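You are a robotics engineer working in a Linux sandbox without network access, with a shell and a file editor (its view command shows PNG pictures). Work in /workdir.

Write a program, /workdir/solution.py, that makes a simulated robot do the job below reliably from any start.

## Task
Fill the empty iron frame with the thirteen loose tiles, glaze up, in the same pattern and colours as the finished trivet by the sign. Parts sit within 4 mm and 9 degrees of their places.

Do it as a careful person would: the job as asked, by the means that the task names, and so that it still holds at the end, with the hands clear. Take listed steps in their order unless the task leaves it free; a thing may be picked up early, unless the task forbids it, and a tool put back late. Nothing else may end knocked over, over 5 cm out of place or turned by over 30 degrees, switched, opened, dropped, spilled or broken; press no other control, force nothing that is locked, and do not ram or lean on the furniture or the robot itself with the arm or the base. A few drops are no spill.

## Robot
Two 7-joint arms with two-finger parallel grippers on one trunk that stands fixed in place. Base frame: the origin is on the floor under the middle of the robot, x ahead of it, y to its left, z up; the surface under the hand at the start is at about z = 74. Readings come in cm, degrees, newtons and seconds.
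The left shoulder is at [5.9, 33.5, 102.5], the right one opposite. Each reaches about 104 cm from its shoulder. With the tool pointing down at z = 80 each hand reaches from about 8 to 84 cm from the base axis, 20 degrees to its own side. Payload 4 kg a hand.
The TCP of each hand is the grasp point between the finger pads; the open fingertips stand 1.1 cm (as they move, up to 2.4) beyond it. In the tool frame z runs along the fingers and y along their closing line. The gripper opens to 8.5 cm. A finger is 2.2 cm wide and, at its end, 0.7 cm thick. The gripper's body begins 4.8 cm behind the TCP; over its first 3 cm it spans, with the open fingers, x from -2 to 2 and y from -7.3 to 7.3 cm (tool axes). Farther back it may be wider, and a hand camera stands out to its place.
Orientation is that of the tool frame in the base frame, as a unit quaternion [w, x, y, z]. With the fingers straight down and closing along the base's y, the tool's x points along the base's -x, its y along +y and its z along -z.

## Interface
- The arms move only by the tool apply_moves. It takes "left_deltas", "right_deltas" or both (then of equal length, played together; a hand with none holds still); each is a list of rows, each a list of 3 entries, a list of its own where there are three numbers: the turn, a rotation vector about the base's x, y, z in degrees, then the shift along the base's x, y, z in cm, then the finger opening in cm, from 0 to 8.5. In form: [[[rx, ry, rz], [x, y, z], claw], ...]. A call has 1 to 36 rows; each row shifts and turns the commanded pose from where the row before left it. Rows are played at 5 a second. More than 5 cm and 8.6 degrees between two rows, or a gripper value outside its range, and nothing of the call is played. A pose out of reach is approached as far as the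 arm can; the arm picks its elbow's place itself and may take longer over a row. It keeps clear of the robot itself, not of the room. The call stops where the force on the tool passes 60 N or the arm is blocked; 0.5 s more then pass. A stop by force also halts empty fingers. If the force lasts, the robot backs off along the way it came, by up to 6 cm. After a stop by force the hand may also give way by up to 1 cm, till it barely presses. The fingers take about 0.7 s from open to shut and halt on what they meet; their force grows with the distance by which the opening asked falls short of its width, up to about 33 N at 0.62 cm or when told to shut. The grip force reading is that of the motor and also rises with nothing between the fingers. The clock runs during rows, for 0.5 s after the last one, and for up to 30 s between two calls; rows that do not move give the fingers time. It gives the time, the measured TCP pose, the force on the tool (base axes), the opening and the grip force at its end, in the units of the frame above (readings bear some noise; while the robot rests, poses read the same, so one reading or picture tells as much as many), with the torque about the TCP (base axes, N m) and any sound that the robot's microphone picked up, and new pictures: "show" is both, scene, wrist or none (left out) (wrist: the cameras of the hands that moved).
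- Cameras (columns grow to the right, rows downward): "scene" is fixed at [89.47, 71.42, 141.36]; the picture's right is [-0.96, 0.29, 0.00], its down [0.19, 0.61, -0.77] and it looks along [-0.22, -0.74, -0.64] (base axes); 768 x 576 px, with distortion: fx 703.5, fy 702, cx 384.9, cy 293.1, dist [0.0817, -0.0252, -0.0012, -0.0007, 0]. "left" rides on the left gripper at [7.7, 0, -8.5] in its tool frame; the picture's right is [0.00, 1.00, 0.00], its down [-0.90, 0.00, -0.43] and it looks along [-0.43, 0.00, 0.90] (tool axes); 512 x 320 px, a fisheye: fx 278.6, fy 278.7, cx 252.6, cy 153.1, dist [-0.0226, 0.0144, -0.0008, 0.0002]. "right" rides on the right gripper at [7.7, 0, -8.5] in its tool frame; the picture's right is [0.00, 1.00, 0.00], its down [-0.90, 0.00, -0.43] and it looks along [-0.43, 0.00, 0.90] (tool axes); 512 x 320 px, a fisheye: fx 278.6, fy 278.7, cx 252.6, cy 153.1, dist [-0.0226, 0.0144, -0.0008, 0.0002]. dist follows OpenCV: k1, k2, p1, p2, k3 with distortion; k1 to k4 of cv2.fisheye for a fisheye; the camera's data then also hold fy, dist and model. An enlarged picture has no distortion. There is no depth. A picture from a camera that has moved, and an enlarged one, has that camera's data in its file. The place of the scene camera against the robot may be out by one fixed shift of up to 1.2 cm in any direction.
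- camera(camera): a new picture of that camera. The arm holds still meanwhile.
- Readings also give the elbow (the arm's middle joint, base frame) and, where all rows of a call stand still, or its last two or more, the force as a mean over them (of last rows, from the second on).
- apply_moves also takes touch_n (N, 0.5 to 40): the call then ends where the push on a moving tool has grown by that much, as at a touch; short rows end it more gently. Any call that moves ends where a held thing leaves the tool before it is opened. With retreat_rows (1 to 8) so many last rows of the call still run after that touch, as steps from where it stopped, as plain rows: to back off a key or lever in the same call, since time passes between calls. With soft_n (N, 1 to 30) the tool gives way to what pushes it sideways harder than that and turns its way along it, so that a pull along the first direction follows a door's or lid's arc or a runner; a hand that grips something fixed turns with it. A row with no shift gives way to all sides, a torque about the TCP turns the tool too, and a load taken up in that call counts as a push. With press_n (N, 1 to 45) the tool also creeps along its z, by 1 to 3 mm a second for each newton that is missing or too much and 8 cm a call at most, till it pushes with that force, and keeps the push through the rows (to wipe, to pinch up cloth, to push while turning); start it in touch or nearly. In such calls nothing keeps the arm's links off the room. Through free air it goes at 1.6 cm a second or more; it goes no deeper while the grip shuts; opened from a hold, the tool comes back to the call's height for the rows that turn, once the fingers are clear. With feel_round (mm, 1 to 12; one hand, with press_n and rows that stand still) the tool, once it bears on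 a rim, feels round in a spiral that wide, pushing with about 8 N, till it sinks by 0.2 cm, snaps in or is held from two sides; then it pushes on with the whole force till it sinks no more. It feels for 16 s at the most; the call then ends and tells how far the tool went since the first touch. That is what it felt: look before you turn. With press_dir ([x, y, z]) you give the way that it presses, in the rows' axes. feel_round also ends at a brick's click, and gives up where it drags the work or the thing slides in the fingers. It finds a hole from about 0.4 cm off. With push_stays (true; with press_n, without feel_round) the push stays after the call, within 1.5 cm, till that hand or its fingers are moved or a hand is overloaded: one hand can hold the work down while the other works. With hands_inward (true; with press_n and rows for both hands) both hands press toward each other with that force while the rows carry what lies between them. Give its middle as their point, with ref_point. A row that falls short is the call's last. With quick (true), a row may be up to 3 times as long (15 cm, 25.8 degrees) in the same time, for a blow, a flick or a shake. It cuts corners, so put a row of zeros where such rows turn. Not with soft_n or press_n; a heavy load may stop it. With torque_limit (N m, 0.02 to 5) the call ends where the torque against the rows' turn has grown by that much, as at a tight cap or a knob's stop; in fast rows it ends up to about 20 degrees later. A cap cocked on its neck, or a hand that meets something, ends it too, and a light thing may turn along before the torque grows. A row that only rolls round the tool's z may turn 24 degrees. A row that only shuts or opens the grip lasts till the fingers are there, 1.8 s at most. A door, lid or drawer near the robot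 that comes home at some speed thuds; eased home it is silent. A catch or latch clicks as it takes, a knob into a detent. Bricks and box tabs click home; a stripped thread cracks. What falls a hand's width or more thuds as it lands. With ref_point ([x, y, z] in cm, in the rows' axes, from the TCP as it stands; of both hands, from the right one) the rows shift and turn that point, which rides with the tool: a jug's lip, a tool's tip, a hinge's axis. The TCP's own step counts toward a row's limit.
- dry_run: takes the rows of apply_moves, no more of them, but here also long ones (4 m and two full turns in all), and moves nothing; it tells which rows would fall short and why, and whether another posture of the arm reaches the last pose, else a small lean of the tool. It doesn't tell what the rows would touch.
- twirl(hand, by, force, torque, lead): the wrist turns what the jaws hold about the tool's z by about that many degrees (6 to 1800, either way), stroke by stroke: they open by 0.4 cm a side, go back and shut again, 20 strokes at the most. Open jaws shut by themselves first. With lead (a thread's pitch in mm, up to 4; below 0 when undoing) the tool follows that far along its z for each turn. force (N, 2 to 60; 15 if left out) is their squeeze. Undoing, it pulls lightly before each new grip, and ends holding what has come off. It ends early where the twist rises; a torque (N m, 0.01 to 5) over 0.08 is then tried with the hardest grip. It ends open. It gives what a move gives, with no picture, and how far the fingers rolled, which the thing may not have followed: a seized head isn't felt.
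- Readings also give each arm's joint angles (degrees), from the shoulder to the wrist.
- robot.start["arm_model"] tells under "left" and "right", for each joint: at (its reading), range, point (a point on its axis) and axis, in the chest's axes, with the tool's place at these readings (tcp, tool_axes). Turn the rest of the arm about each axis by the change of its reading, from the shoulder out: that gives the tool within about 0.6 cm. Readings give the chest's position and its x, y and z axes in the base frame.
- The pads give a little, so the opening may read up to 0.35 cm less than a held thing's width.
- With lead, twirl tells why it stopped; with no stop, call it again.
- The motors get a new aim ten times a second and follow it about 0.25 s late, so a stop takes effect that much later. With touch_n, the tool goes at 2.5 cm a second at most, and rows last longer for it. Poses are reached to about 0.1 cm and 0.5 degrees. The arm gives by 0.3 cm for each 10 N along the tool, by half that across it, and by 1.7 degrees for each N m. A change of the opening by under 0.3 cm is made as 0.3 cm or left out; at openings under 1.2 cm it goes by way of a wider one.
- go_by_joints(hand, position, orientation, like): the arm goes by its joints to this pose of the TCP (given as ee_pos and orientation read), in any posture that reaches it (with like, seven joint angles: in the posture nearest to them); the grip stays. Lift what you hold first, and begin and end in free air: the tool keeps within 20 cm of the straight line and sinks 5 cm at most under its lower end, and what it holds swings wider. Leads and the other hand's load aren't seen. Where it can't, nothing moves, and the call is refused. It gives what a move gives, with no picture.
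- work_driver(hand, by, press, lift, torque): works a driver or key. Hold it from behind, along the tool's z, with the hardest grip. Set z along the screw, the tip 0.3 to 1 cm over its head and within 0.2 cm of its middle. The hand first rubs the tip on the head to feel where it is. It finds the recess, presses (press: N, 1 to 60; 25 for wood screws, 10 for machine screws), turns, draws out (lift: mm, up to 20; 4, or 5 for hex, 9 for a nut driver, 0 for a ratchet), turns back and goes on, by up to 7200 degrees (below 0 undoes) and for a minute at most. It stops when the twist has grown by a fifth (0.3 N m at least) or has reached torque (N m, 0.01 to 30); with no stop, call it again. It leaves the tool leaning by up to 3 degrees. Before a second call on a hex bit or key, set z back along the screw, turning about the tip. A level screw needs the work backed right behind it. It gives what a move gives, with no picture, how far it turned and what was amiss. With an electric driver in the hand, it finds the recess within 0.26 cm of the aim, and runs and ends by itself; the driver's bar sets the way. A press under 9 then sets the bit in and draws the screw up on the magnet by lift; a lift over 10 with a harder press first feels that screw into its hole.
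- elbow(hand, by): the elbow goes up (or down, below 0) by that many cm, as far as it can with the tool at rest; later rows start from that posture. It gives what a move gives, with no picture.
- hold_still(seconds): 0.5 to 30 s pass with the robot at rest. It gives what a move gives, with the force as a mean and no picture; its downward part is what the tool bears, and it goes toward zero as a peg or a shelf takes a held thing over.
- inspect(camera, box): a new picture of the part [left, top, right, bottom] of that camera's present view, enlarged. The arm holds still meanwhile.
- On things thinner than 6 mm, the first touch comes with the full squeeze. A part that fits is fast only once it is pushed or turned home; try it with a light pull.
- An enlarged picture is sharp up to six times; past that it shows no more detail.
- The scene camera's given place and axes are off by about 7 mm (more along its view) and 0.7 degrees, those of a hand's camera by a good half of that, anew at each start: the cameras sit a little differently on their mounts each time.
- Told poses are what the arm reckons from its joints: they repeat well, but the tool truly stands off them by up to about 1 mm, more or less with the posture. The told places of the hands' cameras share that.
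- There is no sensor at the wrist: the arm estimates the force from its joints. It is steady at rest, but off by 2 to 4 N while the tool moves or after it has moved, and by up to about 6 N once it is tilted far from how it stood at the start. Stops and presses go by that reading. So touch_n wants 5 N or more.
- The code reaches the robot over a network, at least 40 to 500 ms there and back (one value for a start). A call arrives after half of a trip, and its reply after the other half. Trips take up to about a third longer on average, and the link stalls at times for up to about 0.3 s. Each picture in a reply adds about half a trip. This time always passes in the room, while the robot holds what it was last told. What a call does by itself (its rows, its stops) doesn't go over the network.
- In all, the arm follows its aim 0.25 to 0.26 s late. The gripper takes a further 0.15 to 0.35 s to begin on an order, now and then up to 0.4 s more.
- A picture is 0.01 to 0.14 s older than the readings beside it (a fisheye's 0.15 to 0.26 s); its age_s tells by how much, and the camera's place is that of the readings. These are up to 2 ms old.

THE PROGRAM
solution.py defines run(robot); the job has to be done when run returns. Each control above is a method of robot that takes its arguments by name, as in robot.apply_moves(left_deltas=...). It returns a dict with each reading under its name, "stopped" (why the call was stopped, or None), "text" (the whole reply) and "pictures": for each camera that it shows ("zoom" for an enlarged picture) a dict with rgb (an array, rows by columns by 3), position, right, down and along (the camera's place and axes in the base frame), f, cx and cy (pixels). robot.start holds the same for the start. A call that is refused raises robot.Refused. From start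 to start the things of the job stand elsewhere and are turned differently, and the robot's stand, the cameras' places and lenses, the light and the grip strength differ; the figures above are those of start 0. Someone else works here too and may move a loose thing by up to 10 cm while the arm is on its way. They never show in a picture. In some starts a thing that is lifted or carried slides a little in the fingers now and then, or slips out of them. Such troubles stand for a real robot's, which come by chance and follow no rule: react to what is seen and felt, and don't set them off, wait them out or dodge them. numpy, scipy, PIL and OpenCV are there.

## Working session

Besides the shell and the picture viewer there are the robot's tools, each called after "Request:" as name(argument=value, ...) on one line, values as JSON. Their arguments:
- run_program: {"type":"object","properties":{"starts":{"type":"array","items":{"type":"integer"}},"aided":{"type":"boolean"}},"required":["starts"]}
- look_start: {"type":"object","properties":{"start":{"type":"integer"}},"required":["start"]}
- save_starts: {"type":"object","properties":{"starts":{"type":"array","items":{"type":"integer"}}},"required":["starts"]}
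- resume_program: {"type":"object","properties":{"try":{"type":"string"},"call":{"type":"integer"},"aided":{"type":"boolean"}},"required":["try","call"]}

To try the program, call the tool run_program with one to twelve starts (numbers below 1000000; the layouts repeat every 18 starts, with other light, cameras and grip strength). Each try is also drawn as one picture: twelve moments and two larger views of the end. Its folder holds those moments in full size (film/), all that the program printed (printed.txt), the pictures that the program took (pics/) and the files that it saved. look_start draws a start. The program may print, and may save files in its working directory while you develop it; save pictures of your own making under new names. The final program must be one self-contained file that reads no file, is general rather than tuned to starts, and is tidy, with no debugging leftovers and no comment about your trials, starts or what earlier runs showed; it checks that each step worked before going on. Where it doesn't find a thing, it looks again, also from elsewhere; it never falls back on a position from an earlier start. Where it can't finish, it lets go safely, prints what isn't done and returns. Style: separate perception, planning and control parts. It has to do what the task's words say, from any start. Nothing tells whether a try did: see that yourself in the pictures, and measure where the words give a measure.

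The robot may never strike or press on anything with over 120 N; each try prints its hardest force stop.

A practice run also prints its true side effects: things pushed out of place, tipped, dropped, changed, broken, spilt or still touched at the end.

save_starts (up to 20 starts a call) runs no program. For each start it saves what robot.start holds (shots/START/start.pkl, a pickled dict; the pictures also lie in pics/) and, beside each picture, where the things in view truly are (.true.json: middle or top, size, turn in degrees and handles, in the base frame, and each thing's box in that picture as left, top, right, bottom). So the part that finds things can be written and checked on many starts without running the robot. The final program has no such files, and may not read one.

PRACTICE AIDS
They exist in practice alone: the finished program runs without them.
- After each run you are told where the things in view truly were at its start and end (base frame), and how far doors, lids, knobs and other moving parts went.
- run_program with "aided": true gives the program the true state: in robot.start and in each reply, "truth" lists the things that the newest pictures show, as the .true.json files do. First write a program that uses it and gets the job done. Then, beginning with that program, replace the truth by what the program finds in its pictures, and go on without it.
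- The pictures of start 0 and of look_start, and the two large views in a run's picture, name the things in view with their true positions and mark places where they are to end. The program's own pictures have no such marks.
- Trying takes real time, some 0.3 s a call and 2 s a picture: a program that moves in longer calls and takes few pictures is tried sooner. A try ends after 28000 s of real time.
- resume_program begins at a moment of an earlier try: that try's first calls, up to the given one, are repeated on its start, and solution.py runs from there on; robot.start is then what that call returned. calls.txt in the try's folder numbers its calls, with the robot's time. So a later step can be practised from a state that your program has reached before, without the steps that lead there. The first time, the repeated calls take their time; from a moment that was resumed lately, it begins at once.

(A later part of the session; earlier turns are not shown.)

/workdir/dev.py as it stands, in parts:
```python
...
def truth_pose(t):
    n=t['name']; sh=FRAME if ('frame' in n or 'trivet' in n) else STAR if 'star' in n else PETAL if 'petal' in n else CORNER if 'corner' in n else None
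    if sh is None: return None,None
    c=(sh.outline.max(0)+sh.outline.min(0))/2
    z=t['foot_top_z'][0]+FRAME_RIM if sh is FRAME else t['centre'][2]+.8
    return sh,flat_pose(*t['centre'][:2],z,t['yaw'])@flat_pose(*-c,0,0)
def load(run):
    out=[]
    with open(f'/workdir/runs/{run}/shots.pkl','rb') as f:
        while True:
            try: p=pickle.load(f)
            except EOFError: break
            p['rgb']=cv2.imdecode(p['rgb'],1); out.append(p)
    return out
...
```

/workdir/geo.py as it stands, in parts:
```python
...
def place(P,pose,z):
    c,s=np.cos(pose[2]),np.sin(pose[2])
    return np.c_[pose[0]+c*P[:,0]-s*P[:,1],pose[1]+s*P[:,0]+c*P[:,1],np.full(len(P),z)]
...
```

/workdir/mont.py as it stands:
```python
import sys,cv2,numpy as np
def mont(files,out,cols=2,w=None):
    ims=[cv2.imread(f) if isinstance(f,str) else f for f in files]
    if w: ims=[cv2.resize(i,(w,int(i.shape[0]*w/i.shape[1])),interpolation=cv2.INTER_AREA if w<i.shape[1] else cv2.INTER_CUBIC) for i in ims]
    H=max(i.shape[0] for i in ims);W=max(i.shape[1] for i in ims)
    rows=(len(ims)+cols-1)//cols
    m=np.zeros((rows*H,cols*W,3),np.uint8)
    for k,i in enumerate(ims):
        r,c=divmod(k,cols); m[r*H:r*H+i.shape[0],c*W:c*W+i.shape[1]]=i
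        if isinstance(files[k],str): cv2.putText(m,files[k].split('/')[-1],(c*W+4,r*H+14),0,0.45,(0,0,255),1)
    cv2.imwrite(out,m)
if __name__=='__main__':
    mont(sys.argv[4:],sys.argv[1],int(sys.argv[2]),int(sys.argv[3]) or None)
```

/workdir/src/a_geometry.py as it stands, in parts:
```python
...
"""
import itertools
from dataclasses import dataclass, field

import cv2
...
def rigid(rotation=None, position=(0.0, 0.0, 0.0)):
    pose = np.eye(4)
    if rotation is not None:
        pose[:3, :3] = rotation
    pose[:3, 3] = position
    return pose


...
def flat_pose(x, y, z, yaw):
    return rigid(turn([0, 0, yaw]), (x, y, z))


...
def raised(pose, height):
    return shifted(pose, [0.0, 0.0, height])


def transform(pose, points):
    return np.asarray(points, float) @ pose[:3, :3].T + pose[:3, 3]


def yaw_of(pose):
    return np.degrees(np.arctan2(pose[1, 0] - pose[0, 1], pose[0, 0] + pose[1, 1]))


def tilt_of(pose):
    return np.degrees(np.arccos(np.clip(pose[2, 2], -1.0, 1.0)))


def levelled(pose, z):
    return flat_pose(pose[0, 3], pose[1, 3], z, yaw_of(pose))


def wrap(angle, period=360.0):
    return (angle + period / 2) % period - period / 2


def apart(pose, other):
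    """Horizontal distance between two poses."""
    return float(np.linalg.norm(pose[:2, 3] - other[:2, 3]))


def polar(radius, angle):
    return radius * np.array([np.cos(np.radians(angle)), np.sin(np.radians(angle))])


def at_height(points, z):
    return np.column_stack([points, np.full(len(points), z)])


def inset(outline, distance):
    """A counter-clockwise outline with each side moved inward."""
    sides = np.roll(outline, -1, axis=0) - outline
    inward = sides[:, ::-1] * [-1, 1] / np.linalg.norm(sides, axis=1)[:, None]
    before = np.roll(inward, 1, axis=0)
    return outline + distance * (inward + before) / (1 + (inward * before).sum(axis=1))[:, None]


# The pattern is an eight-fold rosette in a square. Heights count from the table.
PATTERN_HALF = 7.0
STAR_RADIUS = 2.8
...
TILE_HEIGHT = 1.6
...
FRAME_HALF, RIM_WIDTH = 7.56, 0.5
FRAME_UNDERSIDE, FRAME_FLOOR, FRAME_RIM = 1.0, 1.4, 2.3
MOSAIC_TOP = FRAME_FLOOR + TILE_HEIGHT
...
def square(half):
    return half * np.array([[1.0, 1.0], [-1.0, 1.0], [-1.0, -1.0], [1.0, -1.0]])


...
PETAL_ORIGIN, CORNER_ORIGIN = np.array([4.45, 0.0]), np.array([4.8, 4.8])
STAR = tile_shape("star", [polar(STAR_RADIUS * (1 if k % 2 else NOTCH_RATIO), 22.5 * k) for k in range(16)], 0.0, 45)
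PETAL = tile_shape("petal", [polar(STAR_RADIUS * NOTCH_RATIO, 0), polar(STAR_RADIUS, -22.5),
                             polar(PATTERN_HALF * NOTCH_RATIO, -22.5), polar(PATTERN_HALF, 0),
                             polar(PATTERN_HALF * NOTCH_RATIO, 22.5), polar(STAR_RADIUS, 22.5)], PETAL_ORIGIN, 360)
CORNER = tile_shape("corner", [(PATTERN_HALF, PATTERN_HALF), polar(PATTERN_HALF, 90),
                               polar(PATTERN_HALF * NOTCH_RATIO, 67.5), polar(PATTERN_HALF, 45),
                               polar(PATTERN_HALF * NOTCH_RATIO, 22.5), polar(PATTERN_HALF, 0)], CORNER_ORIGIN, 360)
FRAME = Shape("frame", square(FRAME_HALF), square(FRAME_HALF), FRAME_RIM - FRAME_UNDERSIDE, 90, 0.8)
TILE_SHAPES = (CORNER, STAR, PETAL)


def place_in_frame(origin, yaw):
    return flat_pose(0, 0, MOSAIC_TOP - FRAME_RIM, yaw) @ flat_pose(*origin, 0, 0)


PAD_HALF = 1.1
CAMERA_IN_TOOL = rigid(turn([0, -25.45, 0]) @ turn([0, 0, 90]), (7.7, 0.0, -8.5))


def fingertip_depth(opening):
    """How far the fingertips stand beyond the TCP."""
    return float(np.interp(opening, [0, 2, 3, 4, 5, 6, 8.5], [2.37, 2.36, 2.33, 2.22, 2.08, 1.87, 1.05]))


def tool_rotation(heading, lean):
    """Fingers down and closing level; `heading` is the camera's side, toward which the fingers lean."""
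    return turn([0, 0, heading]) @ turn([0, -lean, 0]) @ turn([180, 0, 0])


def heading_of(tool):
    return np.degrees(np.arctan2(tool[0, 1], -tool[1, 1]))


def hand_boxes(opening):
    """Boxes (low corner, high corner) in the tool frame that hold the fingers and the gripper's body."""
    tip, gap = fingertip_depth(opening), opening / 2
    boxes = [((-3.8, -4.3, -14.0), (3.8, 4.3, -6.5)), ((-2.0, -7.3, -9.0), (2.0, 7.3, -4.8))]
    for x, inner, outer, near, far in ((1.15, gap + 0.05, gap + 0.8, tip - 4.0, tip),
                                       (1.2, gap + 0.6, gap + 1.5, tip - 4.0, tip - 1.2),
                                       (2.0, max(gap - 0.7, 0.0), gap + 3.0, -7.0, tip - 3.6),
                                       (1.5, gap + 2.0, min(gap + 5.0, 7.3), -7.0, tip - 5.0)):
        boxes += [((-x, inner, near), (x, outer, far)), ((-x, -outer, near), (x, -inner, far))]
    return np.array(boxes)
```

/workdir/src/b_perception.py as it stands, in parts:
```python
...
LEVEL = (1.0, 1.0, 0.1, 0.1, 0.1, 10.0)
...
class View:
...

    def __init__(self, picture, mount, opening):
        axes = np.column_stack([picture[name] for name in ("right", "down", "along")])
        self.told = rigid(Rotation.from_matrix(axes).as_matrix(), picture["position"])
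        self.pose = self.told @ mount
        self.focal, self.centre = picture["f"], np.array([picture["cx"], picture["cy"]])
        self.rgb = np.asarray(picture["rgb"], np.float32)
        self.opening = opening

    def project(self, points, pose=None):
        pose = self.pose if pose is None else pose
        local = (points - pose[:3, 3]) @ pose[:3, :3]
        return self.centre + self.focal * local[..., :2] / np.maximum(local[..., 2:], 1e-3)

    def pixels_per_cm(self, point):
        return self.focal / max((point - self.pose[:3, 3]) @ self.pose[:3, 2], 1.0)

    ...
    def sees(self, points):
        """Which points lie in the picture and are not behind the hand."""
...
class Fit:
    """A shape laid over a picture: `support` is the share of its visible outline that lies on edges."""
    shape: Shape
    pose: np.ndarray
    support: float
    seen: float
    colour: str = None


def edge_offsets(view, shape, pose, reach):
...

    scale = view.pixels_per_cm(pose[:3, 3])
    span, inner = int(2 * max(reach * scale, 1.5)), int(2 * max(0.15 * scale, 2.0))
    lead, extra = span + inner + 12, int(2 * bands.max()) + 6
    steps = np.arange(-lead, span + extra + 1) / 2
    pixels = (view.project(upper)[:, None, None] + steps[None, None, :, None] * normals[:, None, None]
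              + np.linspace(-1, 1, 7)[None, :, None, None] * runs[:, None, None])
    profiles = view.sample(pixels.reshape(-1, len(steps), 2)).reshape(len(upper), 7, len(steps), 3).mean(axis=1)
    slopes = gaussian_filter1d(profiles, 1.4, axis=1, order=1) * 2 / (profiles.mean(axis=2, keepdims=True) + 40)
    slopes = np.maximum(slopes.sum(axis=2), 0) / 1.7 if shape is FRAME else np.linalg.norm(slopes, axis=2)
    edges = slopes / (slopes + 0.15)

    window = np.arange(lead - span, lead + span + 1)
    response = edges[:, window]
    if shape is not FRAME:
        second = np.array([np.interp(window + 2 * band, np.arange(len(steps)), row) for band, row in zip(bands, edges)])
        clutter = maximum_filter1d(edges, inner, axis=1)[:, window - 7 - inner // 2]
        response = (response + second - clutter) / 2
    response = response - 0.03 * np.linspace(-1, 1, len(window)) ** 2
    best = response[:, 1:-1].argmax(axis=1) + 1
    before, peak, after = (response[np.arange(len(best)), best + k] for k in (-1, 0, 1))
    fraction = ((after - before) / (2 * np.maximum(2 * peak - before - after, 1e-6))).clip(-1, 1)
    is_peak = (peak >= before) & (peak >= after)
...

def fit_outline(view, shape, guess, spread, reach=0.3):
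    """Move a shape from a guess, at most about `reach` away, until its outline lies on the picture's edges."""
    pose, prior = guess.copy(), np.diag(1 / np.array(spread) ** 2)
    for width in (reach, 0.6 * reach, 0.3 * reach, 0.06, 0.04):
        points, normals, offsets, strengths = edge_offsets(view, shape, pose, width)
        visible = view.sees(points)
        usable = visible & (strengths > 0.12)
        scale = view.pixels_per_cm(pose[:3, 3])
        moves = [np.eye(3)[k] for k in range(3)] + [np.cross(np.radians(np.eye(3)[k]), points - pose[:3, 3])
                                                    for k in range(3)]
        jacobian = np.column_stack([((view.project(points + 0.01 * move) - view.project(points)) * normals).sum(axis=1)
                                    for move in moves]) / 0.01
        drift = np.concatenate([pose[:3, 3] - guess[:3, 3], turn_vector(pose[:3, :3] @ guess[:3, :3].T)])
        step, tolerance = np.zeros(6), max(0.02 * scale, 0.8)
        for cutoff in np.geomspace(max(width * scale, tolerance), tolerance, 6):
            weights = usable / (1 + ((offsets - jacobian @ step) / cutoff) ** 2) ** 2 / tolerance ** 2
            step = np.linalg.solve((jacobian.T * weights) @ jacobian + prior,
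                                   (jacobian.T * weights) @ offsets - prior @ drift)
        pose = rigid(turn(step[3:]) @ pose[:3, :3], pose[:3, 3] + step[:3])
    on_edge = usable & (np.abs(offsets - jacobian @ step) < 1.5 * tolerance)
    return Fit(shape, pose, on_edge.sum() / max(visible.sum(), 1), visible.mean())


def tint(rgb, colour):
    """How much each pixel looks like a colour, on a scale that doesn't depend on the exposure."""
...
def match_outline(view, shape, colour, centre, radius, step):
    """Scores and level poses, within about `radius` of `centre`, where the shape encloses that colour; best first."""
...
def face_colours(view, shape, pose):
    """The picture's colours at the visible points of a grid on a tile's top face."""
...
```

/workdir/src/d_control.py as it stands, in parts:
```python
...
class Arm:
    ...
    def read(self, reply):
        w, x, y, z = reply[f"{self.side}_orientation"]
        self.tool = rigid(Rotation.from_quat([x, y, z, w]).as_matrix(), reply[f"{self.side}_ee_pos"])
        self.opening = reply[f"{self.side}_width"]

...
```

View /workdir/tmp/a.png

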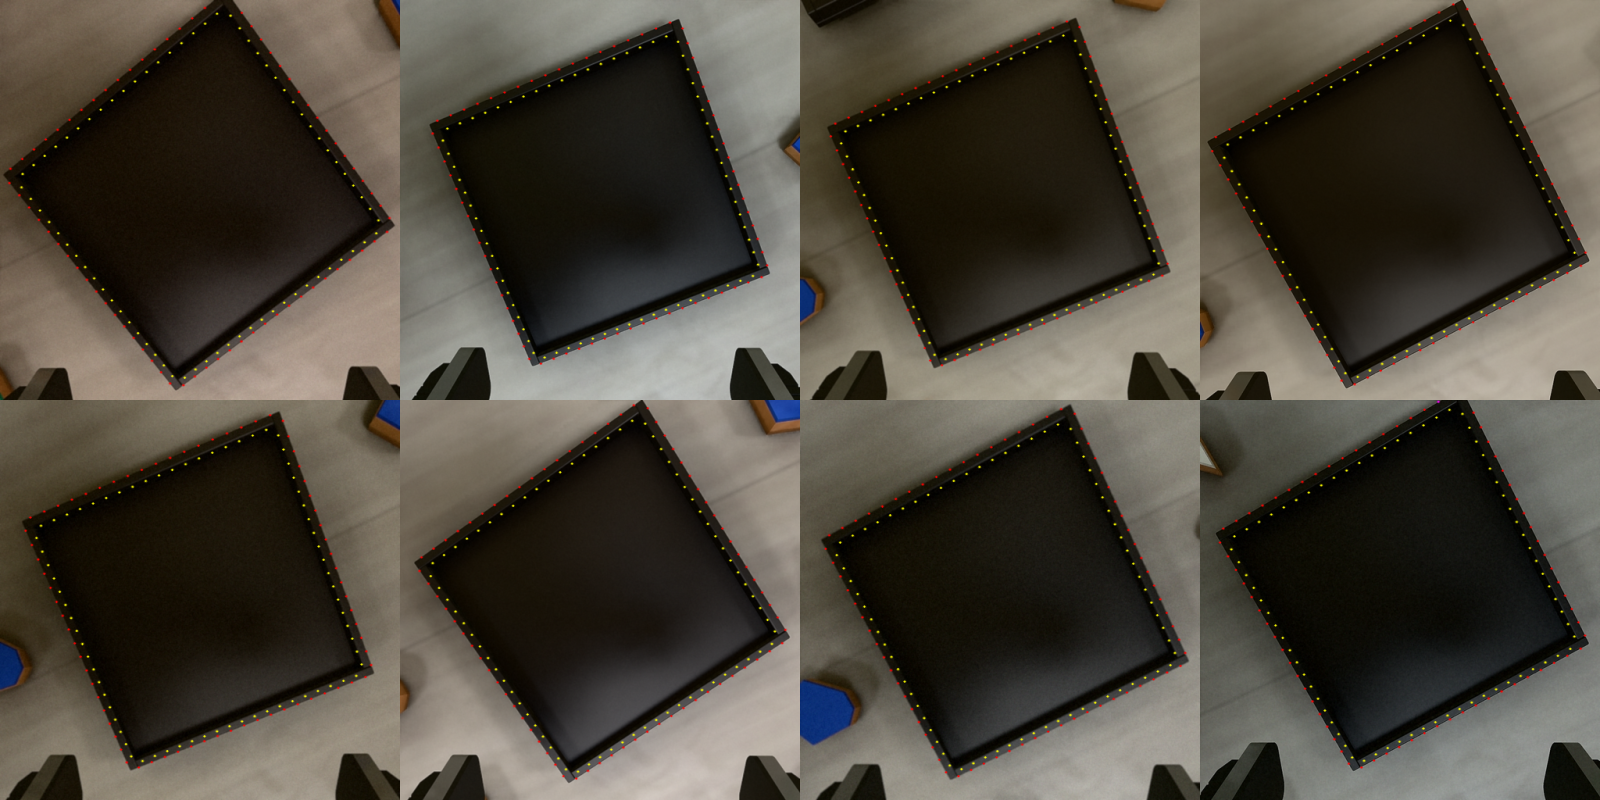

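```bash
cd /workdir && python3 - <<'E'
import pickle
s=pickle.load(open('shots/0/start.pkl','rb'))
print([k for k in s.keys()])
m=s['arm_model']['left']
print(type(m), m.keys() if isinstance(m,dict) else None)
print(m)
print(s['chest position'],s['chest axes'])
E
grep -n "stopped\|touch" runs/005_start0/printed.txt | head -5; sed -n 1,12p runs/006_start1/calls.txt
```

```text
['stopped', 'text', 'clock', 'left_ee_pos', 'left_orientation', 'left_wrist_force', 'left_wrist_torque', 'left_width', 'left_grip_force', 'left_joint angles', 'left_elbow', 'right_ee_pos', 'right_orientation', 'right_wrist_force', 'right_wrist_torque', 'right_width', 'right_grip_force', 'right_joint angles', 'right_elbow', 'chest position', 'chest axes', 'pictures', 'arm_model']
<class 'dict'> dict_keys(['at', 'range', 'point', 'axis', 'slides', 'tcp', 'tool_axes'])
{'at': [-14.81, 24.25, -39.99, 87.06, 15.91, 74.51, 153.03], 'range': [[-175.0, 175.0], [-126.0, 126.0], [-175.0, 175.0], [2.0, 145.0], [-175.0, 175.0], [-117.0, 117.0], [-175.0, 175.0]], 'point': [[6.0, 33.0, -12.84], [5.86, 33.52, 0.0], [14.05, 36.34, 19.18], [22.17, 37.98, 38.53], [39.83, 28.31, 33.13], [48.92, 23.67, 30.29], [48.91, 23.66, 13.55]], 'axis': [[0.0, 0.0, -1.0], [-0.2555, 0.9668, 0.0], [0.397, 0.1049, 0.9118], [0.3707, 0.8904, -0.2639], [0.8588, -0.4369, -0.2675], [0.4534, 0.8913, 0.0002], [-0.0002, 0.0003, -1.0]], 'slides': [False, False, False, False, False, False, False], 'tcp': [48.91, 23.66, -0.66], 'tool_axes': [[-1.0, -0.0002, 0.0002], [-0.0002, 1.0, 0.0003], [-0.0002, 0.0003, -1.0]]}
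[0.01, -0.01, 102.48] [[1.0, 0.0004, 0.0], [-0.0004, 1.0, 0.0], [0.0, 0.0, 1.0]]
12:move left t 26.9 cmd [55.   48.   75.25] err [-0.15 -0.08  1.02] [ 0.11  0.11 -0.  ] w 3.72 0.2 F [1.6, -0.1, 1.3] J [-14.8, 46.9, 3.7, 92.8, -4.0, 40.4, 20.3] stopped in row 15 (left hand): the force on the tool changed by as much as was asked; the commanded pose now lies on the row's line, as far along as the tool got
13:     stopped in row 15 (left hand): the force on the tool changed by as much as was asked; the commanded pose now lies on the row's line, as far along as the tool got
17:move left t 33.5 cmd [54.81 48.   75.41] err [ 0.01 -0.03  1.01] [-0.11  0.02 -0.01] w 3.72 0.0 F [1.3, 1.3, 0.2] J [-19.9, 43.1, -1.0, 103.7, -6.7, 23.9, 25.2] stopped in row 14 (left hand): the force on the tool changed by as much as was asked; the commanded pose now lies on the row's line, as far along as the tool got
18:     stopped in row 14 (left hand): the force on the tool changed by as much as was asked; the commanded pose now lies on the row's line, as far along as the tool got
22:move left t 40.2 cmd [54.61 48.   75.49] err [0.01 0.   1.01] [-0.11  0.08 -0.02] w 3.72 0.0 F [-0.3, -0.8, 0.1] J [-28.8, 41.9, -9.9, 113.8, -9.0, 6.2, 31.2] stopped in row 14 (left hand): the force on the tool changed by as much as was asked; the commanded pose now lies on the row's line, as far along as the tool got
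1 5.8 s apply_moves
2 5.9 s inspect
3 11.7 s apply_moves
4 11.8 s inspect
5 14.0 s apply_moves
6 14.1 s inspect
7 16.6 s apply_moves
8 16.6 s inspect
9 19.5 s apply_moves
10 21.6 s apply_moves
11 21.8 s inspect
12 25.6 s apply_moves
```

```bash
cd /workdir && python3 - <<'E'
s=open('src/a_geometry.py').read()
s=s.replace('''# The pattern is an eight-fold rosette in a square. Heights count from the table.
''','''# Each arm shifts its readings so that the table, which it finds by touch, lies at this height.
TABLE = 74.0

# The pattern is an eight-fold rosette in a square. Heights count from the table.
''')
s=s.replace('''TILE_SHAPES = (CORNER, STAR, PETAL)
''','''TILE_KINDS = ((CORNER, "white"), (STAR, "yellow"), (PETAL, "blue"), (PETAL, "green"))
''')
s=s.replace('''def place_in_frame(origin, yaw):
    return flat_pose(0, 0, MOSAIC_TOP - FRAME_RIM, yaw) @ flat_pose(*origin, 0, 0)
''','''def place_in_frame(origin, yaw):
    return flat_pose(0, 0, MOSAIC_TOP - FRAME_RIM, yaw) @ flat_pose(*origin, 0, 0)


def within_frame(frame, pose, margin=0.0):
    """Whether a pose lies over a frame."""
    return np.abs(transform(np.linalg.inv(frame), pose[:3, 3])[:2]).max() < FRAME_HALF + margin


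def alike(shape, pose, other):
    """Of the poses in which a shape looks as it does in `pose`, the one nearest to `other`."""
    yaw = yaw_of(np.linalg.inv(pose) @ other)
    return pose @ flat_pose(0, 0, 0, yaw - wrap(yaw, shape.period))
''')
s=s.replace('''    boxes = [((-3.8, -4.3, -14.0), (3.8, 4.3, -6.5)), ((-2.0, -7.3, -9.0), (2.0, 7.3, -4.8))]
''','''    boxes = [((-3.8, -4.3, -14.0), (3.8, 4.3, -6.5)), ((-2.0, -7.3, -9.0), (2.0, 7.3, -4.8)),
             ((-6.7, -3.0, -14.0), (-3.8, 3.0, -8.8))]
''')
s=s.replace('''def heading_of(tool):''','''def tool_for_eye(eye, heading, lean):
    """The pose of the tool that puts its camera at a point."""
    rotation = tool_rotation(heading, lean)
    return rigid(rotation, np.asarray(eye) - rotation @ CAMERA_IN_TOOL[:3, 3])


def heading_of(tool):''')
open('src/a_geometry.py','w').write(s)

s=open('src/b_perception.py').read()
s=s.replace('''    def __init__(self, picture, mount, opening):''','''    def __init__(self, picture, lift, mount, opening):''')
s=s.replace('''        self.told = rigid(Rotation.from_matrix(axes).as_matrix(), picture["position"])''','''        self.told = raised(rigid(Rotation.from_matrix(axes).as_matrix(), picture["position"]), lift)''')
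s=s.replace('''    def project(self, points, pose=None):
        pose = self.pose if pose is None else pose
        local = (points - pose[:3, 3]) @ pose[:3, :3]
''','''    def project(self, points):
        local = (points - self.pose[:3, 3]) @ self.pose[:3, :3]
''')
s=s.replace('''    def pixels_per_cm(self, point):''','''    def middle_at(self, z):
        """Where the camera's axis meets the height z."""
        return self.pose[:3, 3] + self.pose[:3, 2] * (z - self.pose[2, 3]) / self.pose[2, 2]

    def pixels_per_cm(self, point):''')
s=s.replace('''    pose: np.ndarray
    support: float
    seen: float
    colour: str = None
''','''    pose: np.ndarray
    support: float
    seen: float
''')
s=s.replace('''    slopes = gaussian_filter1d(profiles, 1.4, axis=1, order=1) * 2 / (profiles.mean(axis=2, keepdims=True) + 40)
    slopes = np.maximum(slopes.sum(axis=2), 0) / 1.7 if shape is FRAME else np.linalg.norm(slopes, axis=2)
    edges = slopes / (slopes + 0.15)
''','''    slopes = gaussian_filter1d(profiles, 1.4, axis=1, order=1) * 2
    if shape is FRAME:
        slopes = np.maximum(slopes.mean(axis=2), 0) / (profiles.mean(axis=(1, 2))[:, None] + 40)
    else:
        slopes = np.linalg.norm(slopes, axis=2) / (profiles.mean(axis=2) + 40)
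    edges = slopes / (slopes + 0.15)
''')
s=s.replace('''        visible = view.sees(points)
        usable =''','''        visible = view.sees(points) & ~(behind_mosaic(view, pose, points) if shape is FRAME else np.False_)
        usable =''')
s=s.replace('''def fit_outline(''','''def behind_mosaic(view, frame, points):
    """Which points of a frame's outline its tiles may hide."""
    rays = view.pose[:3, 3] - points
    crossings = points + rays * (TABLE + MOSAIC_TOP - points[:, 2:]) / rays[:, 2:]
    return np.abs(transform(np.linalg.inv(frame), crossings)[:, :2]).max(axis=1) < PATTERN_HALF + 0.1


def fit_outline(''')
s+='''@dataclass(eq=False)
class Tile:
    shape: Shape
    colour: str
    pose: np.ndarray
    score: float = 1.0

    def __str__(self):
        return f"{self.colour} {self.shape.name}"


@dataclass(eq=False)
class Slot:
    """The place of one tile in the frame. Slots are filled in the order of their `rank`."""
    shape: Shape
    colour: str
    place: np.ndarray
    rank: int
    filled: bool = False

    def takes(self, tile):
        return self.shape is tile.shape and self.colour == tile.colour

    def misfit(self, frame, pose):
        """How far a pose is from this slot: sideways, in turn, in height and in tilt."""
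        goal = frame @ self.place
        return np.abs([apart(pose, goal), wrap(yaw_of(pose) - yaw_of(goal), self.shape.period),
                       pose[2, 3] - goal[2, 3], tilt_of(pose)])

    def holds(self, frame, pose):
        return bool(np.all(self.misfit(frame, pose) < [0.27, 6.5, 0.3, 4.0]))


@dataclass
class Scene:
    """What is known of the table: the frame to fill, the finished trivet and the tiles not yet in place."""
    frame: np.ndarray = None
    trivet: np.ndarray = None
    slots: list = field(default_factory=list)
    loose: list = field(default_factory=list)

    def open_slots(self):
        return [slot for slot in self.slots if not slot.filled]

    def unseen(self):
        """How many of the open slots have no loose tile that is known."""
        return sum(max(0, sum(slot.shape is shape and slot.colour == colour for slot in self.open_slots())
                       - sum(tile.shape is shape and tile.colour == colour for tile in self.loose))
                   for shape, colour in TILE_KINDS)


def sight_tiles(view, centre, radius, step):
    """Tiles that lie about level, at the height of `centre`, in full view."""
    return [Tile(shape, colour, pose, score) for shape, colour in TILE_KINDS
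            for score, pose in match_outline(view, shape, colour, centre, radius, step)
            if score > 0.68 and view.sees(transform(pose, shape.upper_marks)).mean() > 0.9]


def distinct(tiles):
    """One sighting of each tile; earlier ones in the list win."""
    kept = []
    for tile in tiles:
        if not any(other.colour == tile.colour and apart(other.pose, tile.pose) < 2.0 for other in kept):
            kept.append(tile)
    return kept


def locate_tile(view, tile, spread, radius=1.0):
    """The exact pose of a tile that lies near where it is thought to be, or None."""
    guesses = [tile.pose]
    for colour in (tile.colour, "white"):
        guesses += [pose for _, pose in match_outline(view, tile.shape, colour, tile.pose[:3, 3], radius, 0.1)[:1]]
    best = max((fit_outline(view, tile.shape, guess, spread) for guess in guesses), key=lambda fit: fit.support)
    return alike(tile.shape, best.pose, tile.pose) if best.support > 0.65 and best.seen > 0.4 else None


def locate_frame(view, guess, radius):
    """The exact pose of the frame, if it lies within `radius` of a guess; else None."""
    guesses = [guess] + [pose for _, pose in match_outline(view, FRAME, "iron", guess[:3, 3], radius, 0.2)[:1]]
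    best = max((fit_outline(view, FRAME, pose, LEVEL) for pose in guesses), key=lambda fit: fit.support)
    return levelled(alike(FRAME, best.pose, guess), guess[2, 3]) if best.support > 0.7 and best.seen > 0.2 else None


def read_trivets(view, stars):
    """For each star with a whole rosette round it: the pose of that trivet's frame and its petals' colours."""
    for star in stars:
        centre = view.pose[:3, 3] + (star[:3, 3] - view.pose[:3, 3]) * (
            TABLE + MOSAIC_TOP - view.pose[2, 3]) / (star[2, 3] - view.pose[2, 3])
        choices = [flat_pose(*centre[:2], TABLE + FRAME_RIM, yaw_of(star) + extra) for extra in (0, 45)]
        petals = [face_colours(view, PETAL, choices[0] @ place_in_frame(PETAL_ORIGIN, 45 * k)) for k in range(8)]
        corners = [np.concatenate([face_colours(view, CORNER, frame @ place_in_frame(CORNER_ORIGIN, 90 * k))
                                   for k in range(4)]) for frame in choices]
        if min(map(len, petals)) < 20 or min(map(len, corners)) < 100:
            continue
        shades = np.array([[np.percentile(tint(petal, colour), 25) for colour in ("blue", "green")] for petal in petals])
        if shades.max(axis=1).min() > 0.15:
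            turned = int(np.argmax([np.mean(tint(corner, "white")) for corner in corners]))
            yield choices[turned], [("blue", "green")[k] for k in np.roll(shades.argmax(axis=1), -turned)]


def make_slots(petal_colours):
    """Corners and star go in while there is room to set them down; the petals are then guided by them."""
    return ([Slot(CORNER, "white", place_in_frame(CORNER_ORIGIN, 90 * k), 0) for k in range(4)]
            + [Slot(STAR, "yellow", place_in_frame((0.0, 0.0), 0), 1)]
            + [Slot(PETAL, colour, place_in_frame(PETAL_ORIGIN, 45 * k), 3 - k % 2)
               for k, colour in enumerate(petal_colours)])


'''
open('src/b_perception.py','w').write(s)
E
cat > src/c_planning.py <<'E'
# ======================================================================================
# Planning
# ======================================================================================

WRIST_BEHIND_TOOL = 30.95
SURE_REACH, FULL_REACH = 71.5, 72.8
FINGER_ROOM = 0.7
CLEARANCE = 0.1
DEEP_GRIP = 1.4
PLACING_LEANS, FETCHING_LEANS = range(0, 21, 4), range(0, 51, 5)


@dataclass(frozen=True)
class Pinch:
    """Where the pads meet a tile: the point between them, the camera's side, and their distance."""
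    centre: tuple
    heading: float
    width: float
    cost: float

    def tool(self, lean, depth):
        """The tool in the tile's frame, with the fingers' lowest edge `depth` under the tile's top."""
        rotation = tool_rotation(self.heading, lean)
        low_edge = np.append(self.centre - polar(PAD_HALF - lean / 50, self.heading), -depth)
        return rigid(rotation, low_edge - rotation @ [-PAD_HALF, 0.0, fingertip_depth(self.width)])


def pinches(pairs):
    """Both ways of putting the pads on each (point, opposite point, cost)."""
    found = []
    for one, other, cost in pairs:
        span = np.subtract(other, one)
        heading = np.degrees(np.arctan2(span[1], span[0])) - 90
        found += [Pinch(tuple(np.add(one, other) / 2), heading + half_turn, np.linalg.norm(span), cost)
                  for half_turn in (0, 180)]
    return found


def facing(shape, vertex, side):
    """A vertex of a shape, and the point opposite it on a side."""
    point, start, end = (shape.outline[k % len(shape.outline)] for k in (vertex, side, side + 1))
    return point, start + (end - start) * ((point - start) @ (end - start)) / ((end - start) @ (end - start))


ARM_OUTER, ARM_INNER = CORNER.outline[0, 0], CORNER.outline[3, 0]
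PINCHES = {
    PETAL: pinches([(*facing(PETAL, 4, 1), 0.0), (*facing(PETAL, 2, 4), 0.0), (*facing(PETAL, 1, 3), 1.0),
                    (*facing(PETAL, 5, 2), 1.0), (PETAL.outline[0], PETAL.outline[3], 3.0)]),
    STAR: pinches([(STAR.outline[k], STAR.outline[k + 8], 0.0) for k in range(1, 8, 2)]),
    CORNER: pinches([((-1.5, ARM_INNER), (-1.5, ARM_OUTER), 0.0), ((ARM_INNER, -1.5), (ARM_OUTER, -1.5), 0.0),
                     (np.full(2, ARM_INNER - PAD_HALF / np.sqrt(2)), np.full(2, ARM_OUTER), 3.0)]),
}


def shallow_grip(shape, lean):
    """The least depth that holds a tile well; the fingers must end above its neighbours."""
    return 1.1 if shape is STAR else 0.6 + (PAD_HALF - lean / 50) * np.sin(np.radians(lean))


@dataclass
class Move:
    """Take a tile with one hand, `grip` being the tool in the tile's frame, to a slot or to a spot on the table."""
    tile: Tile
    side: str
    pinch: Pinch
    grip: np.ndarray
    cost: float
    slot: Slot = None
    spot: np.ndarray = None


@dataclass
class Reach:
    """Where one arm can put its tool."""
    side: str
    shoulder: np.ndarray

    def outward(self, point):
        return np.degrees(np.arctan2(point[1] - self.shoulder[1], point[0] - self.shoulder[0]))

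    def stretch(self, tool):
        return np.linalg.norm(tool[:3, 3] - WRIST_BEHIND_TOOL * tool[:3, 2] - self.shoulder)

    def strain(self, tool, reach=SURE_REACH):
        """How awkward a pose is; infinite where the arm can't take it, or can't rise from it."""
        twist = abs(wrap(heading_of(tool) - self.outward(tool[:3, 3])))
        stretch = max(self.stretch(tool), self.stretch(raised(tool, 3.0)))
        if twist > 120 or stretch > reach or tool[1, 3] * np.sign(self.shoulder[1]) < -16:
            return np.inf
        return (twist / 120) ** 2 + max(stretch - 68, 0.0) / 5


@functools.lru_cache(maxsize=None)
def hand_points(narrowest, widest):
    """Points on the side of the hand that faces the work, while it closes between two openings."""
    points = []
    for opening in np.linspace(narrowest, widest, 3):
        for low, high in hand_boxes(opening):
            spacing = 0.25 if high[2] > -1.0 else 1.0
            xs, ys, zs = (np.linspace(a, b, int((b - a) / spacing) + 2) for a, b in zip(low, high))
            points += itertools.product(xs, ys, zs[-1:])
            points += itertools.product(xs[[0, -1]], ys[[0, -1]], zs)
    return np.array(points)


class Relief:
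    """The height of what stands on the table, but for one tile."""
    ORIGIN, STEP, SIZE = np.array([15.0, -65.0]), 0.1, (1300, 1050)

    def __init__(self, scene, without=None):
        self.heights = np.full(self.SIZE, TABLE, np.float32)
        self.add(scene.frame, square(FRAME_HALF), TABLE + FRAME_RIM, 0.15)
        self.add(scene.frame, square(FRAME_HALF - RIM_WIDTH), TABLE + FRAME_FLOOR, -0.15)
        self.add(scene.trivet, square(FRAME_HALF), TABLE + MOSAIC_TOP, 0.5)
        things = [(TABLE + MOSAIC_TOP, scene.frame @ slot.place, slot.shape, 0.2) for slot in scene.slots if slot.filled]
        things += [(transform(tile.pose, tile.shape.upper)[:, 2].max(), tile.pose, tile.shape, 0.3)
                   for tile in scene.loose if tile is not without]
        for top, pose, shape, margin in things:
            below = self.heights.copy()
            self.add(pose, shape.outline, top, margin)
            np.maximum(self.heights, below, out=self.heights)

    def add(self, pose, outline, height, margin):
        corners = transform(pose, at_height(inset(outline, -margin), 0.0))[:, :2]
        cv2.fillPoly(self.heights, [np.rint((corners - self.ORIGIN) / self.STEP).astype(np.int32)], float(height))

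    def under(self, points):
        cells = np.clip(np.rint((points[:, :2] - self.ORIGIN) / self.STEP).astype(int), 0, np.array(self.SIZE[::-1]) - 1)
        return self.heights[cells[:, 1], cells[:, 0]]

    def headroom(self, tool, width):
        """How far the hand can sink from a pose, round a thing of that width, before it meets something."""
        points = transform(tool, hand_points(round(width, 1), round(width + 2 * FINGER_ROOM, 1)))
        return (points[:, 2] - self.under(points)).min()

    def free_spots(self, radius):
        """Points of the table near the robot with nothing within `radius`."""
        room = cv2.distanceTransform((self.heights <= TABLE).astype(np.uint8), cv2.DIST_L2, 3) * self.STEP
        return [np.array([x, y], float) for x in range(46, 79, 2) for y in range(-30, 39, 2)
                if room[int((y - self.ORIGIN[1]) / self.STEP), int((x - self.ORIGIN[0]) / self.STEP)] > radius]


class Planner:
    """Chooses which tile goes where next, with which hand and grip."""

    def __init__(self, scene, reaches):
        self.scene, self.reaches = scene, reaches
        self.failures = collections.Counter()

    def ways_to_take(self, tile, leans, deep=False):
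        """Moves without a goal yet: every grip on the tile that an arm can reach with room for the hand."""
        relief, ways = Relief(self.scene, tile), []
        for reach, pinch, lean in itertools.product(self.reaches.values(), PINCHES[tile.shape], leans):
            depth = DEEP_GRIP if deep else shallow_grip(tile.shape, lean)
            tool = tile.pose @ pinch.tool(lean, depth)
            strain = reach.strain(tool, FULL_REACH if deep else SURE_REACH)
            if np.isfinite(strain):
                room = min(relief.headroom(tool, pinch.width) - CLEARANCE, 0.0)
                if depth + room >= shallow_grip(PETAL, lean) - 0.15:
                    cost = strain + lean / 12 + pinch.cost - 2 * room + self.failures[reach.side, pinch]
                    ways.append(Move(tile, reach.side, pinch, pinch.tool(lean, depth + room), cost))
        return sorted(ways, key=lambda way: way.cost)

    def into_slot(self, ways, slot):
        """The best of these ways that also lets the arm set the tile into a slot, or None."""
        moves = []
        for way, turned in itertools.product(ways, np.arange(0, 360, slot.shape.period)):
            goal = self.scene.frame @ slot.place @ flat_pose(0, 0, 0, turned)
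            cost = way.cost + self.reaches[way.side].strain(goal @ way.grip)
            if cost < 3.0 + self.failures[way.side, way.pinch] + way.pinch.cost:
                moves.append(replace(way, cost=cost, slot=slot, spot=goal))
        return min(moves, key=lambda move: move.cost, default=None)

    def onto_table(self, way):
        """A move to a free spot of the table from which the tile can go to its slot, or None."""
        tile, reach = way.tile, self.reaches[way.side]
        slots = [slot for slot in self.scene.open_slots() if slot.takes(tile)]
        spots = Relief(self.scene, tile).free_spots(tile.shape.radius + 2.5)
        for spot in sorted(spots, key=lambda spot: np.linalg.norm(spot - tile.pose[:2, 3])):
            if np.linalg.norm(spot - reach.shoulder[:2]) > 66:
                continue
            for twist in (0, -30, 30):
                pose = flat_pose(*spot, TABLE + TILE_HEIGHT, reach.outward(spot) + twist - heading_of(way.grip))
                if not np.isfinite(reach.strain(pose @ way.grip)):
                    continue
                if Relief(self.scene, tile).headroom(pose @ way.grip, way.pinch.width) < CLEARANCE - 0.05:
                    continue
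                onward = self.ways_to_take(replace(tile, pose=pose), PLACING_LEANS)
                if not slots or any(self.into_slot(onward, slot) for slot in slots):
                    return replace(way, slot=None, spot=pose)
        return None

    def set_aside(self, tile):
        for way in self.ways_to_take(tile, FETCHING_LEANS, deep=True)[:3]:
            move = self.onto_table(way)
            if move:
                return move
        return None

    def next_move(self, side):
        """Tiles astray on the frame go first; then the open slots of the lowest rank. `side` is the hand at work."""
        scene = self.scene
        strays = [tile for tile in scene.loose if within_frame(scene.frame, tile.pose, 1.0)]
        for tile in sorted(strays, key=lambda tile: -tile.pose[2, 3]):
            move = self.set_aside(tile)
            if move:
                return move
        for rank in sorted({slot.rank for slot in scene.open_slots()}):
            slots = [slot for slot in scene.open_slots() if slot.rank == rank
                     and all(apart(tile.pose, scene.frame @ slot.place) > 4.0 for tile in strays)]
            tiles = [tile for tile in scene.loose if tile not in strays and any(slot.takes(tile) for slot in slots)]
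            if not tiles:
                continue
            ways = [self.ways_to_take(tile, PLACING_LEANS) for tile in tiles]
            moves = [[self.into_slot(options, slot) if slot.takes(tile) else None for slot in slots]
                     for tile, options in zip(tiles, ways)]
            pairs = list(zip(*linear_sum_assignment([[move.cost if move else 20.0 for move in row] for row in moves])))
            direct = [moves[row][column] for row, column in pairs if moves[row][column]]
            if direct:
                return min(direct, key=lambda move: (move.side != side, move.cost))
            for tile in tiles:
                move = self.set_aside(tile)
                if move:
                    return move
        return None


E
python3 - <<'E'
s=open('/workdir/src/a_geometry.py').read()
s=s.replace('''import itertools
from dataclasses import dataclass, field
''','''import collections
import functools
import itertools
from dataclasses import dataclass, field, replace
''')
open('/workdir/src/a_geometry.py','w').write(s)
E
cat > t4.py <<'E'
from dev import *
import sys
reaches={s:Reach(s,np.array([5.9,y,102.5])) for s,y in(('left',33.5),('right',-33.5))}
for st in range(18):
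    T=json.load(open(f'shots/{st}/pics/000_scene.true.json'))['things']
    sc=Scene(slots=make_slots(['green','blue']*4))
    for t in T:
        sh,p=truth_pose(t)
        if sh is FRAME: sc.frame=p
        elif sh: sc.loose.append(Tile(sh,{CORNER:'white',STAR:'yellow'}.get(sh,t['name'].split()[0]),p))
    sc.trivet=flat_pose(130,0,76.3,0)
    P=Planner(sc,reaches); side='left'; out=[]; t0=time.time(); n=len(sc.loose)
    for k in range(25):
        m=P.next_move(side)
        if m is None: break
        side=m.side; lean=np.degrees(np.arccos(-m.grip[2,2]))
        out.append('%s%s%.0f%s%s'%(m.tile.colour[0],side[0].upper(),lean,'' if m.slot else '>','*'*int(m.pinch.cost)))
        if m.slot: m.slot.filled=True; sc.loose.remove(m.tile)
        else: m.tile.pose=m.spot
    print(st,n,len(sc.open_slots()),' '.join(out),'%.1fs'%(time.time()-t0))
E
python3 t4.py
```

```text
0 13 0 wL0 wL20 wR12 wR12 yR16 bRnan bL8 bL0 bL16 gLnan gL8 gL16 gR0 2.5s
1 13 0 wL0 wL16 wR0 wR20 yR35> yR4 bRnan bR0 bL4 bL0 gL0 gLnan gRnan gR0 2.8s
2 13 0 wL0 wL12 wR8 wR8 yR12 bRnan bR0 bL0 bL8 gLnan gL8 gL12 gR0 2.0s
3 13 0 wL0 wL20*** wR4 wR12 yL25> yL0 bLnan bL0 bL4 bRnan gR0 gLnan gL4 gL8 2.2s
4 13 0 wL0 wL16 wR0 wR35> wR4 yR16 bRnan bR12 bL0 bLnan gLnan gL0 gL8 gR0 2.0s
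5 13 0 wL0 wL8 wR4 wR12 yR20 bR4 bR16 bLnan bL8 gLnan gL8 gL0 gR16 1.9s
6 13 0 wL0 wL20 wR0 wR12 yR16 bRnan bR0 bL0 bL0 gLnan gL0 gL16 gR0 2.0s
7 13 0 wL0 wL16 wR0 wR12 yR20 bRnan bR4 bL0 bL4 gLnan gL4 gL4 gR0 2.4s
8 13 0 wL0 wL8 wR8 wR4 yR20 bRnan bR0 bL0 bL4 gLnan gL4 gL20 gR0 1.8s
9 13 0 wL0 wL20 wR0 wR12 yR16 bR20 bLnan bL12 bLnan gLnan gL4 gL4 gR16 2.1s
10 13 0 wL0 wL16 wR0 wR50> wR8 yR12 bRnan bLnan bL0 bL0 gLnan gL0 gL8 gR0 2.1s
11 13 0 wL0 wL8 wR0 wR40> wR12 yR16 bR0 bLnan bL0 bL0 gL0 gL4 gL4 gR0 2.2s
12 13 0 wL0 wL16 wR0 wR12 yR25> yR4 bRnan bL0 bL4 bL4 gLnan gL0 gL8 gR0 2.4s
13 13 0 wL0 wL20 wR0 wR16 yR20 bRnan bLnan bL4 bL0 gLnan gL4 gL4 gR0 2.2s
14 13 0 wL0 wL16 wR0 wR30> wR12*** yR16 bRnan bR16 bLnan bL8 gLnan gL8 gL12 gR0 2.5s
15 13 0 wL0 wL8 wR0 wR35> wR16*** yL20 bLnan bL8 bL0 bR4 gR16 gLnan gL8 gL4 2.6s
16 13 0 wL12 wL20*** wR0 wR25> wR12*** yR12 bRnan bR0 bL0 bL8 gLnan gL4 gL8 gR12 2.9s
17 13 0 wL0 wL16 wR0 wR20 yR16 bRnan bLnan bL0 bL8 gLnan gL0 gL4 gR8 2.1s/workdir/t4.py:16: RuntimeWarning: invalid value encountered in arccos
  side=m.side; lean=np.degrees(np.arccos(-m.grip[2,2]))
```

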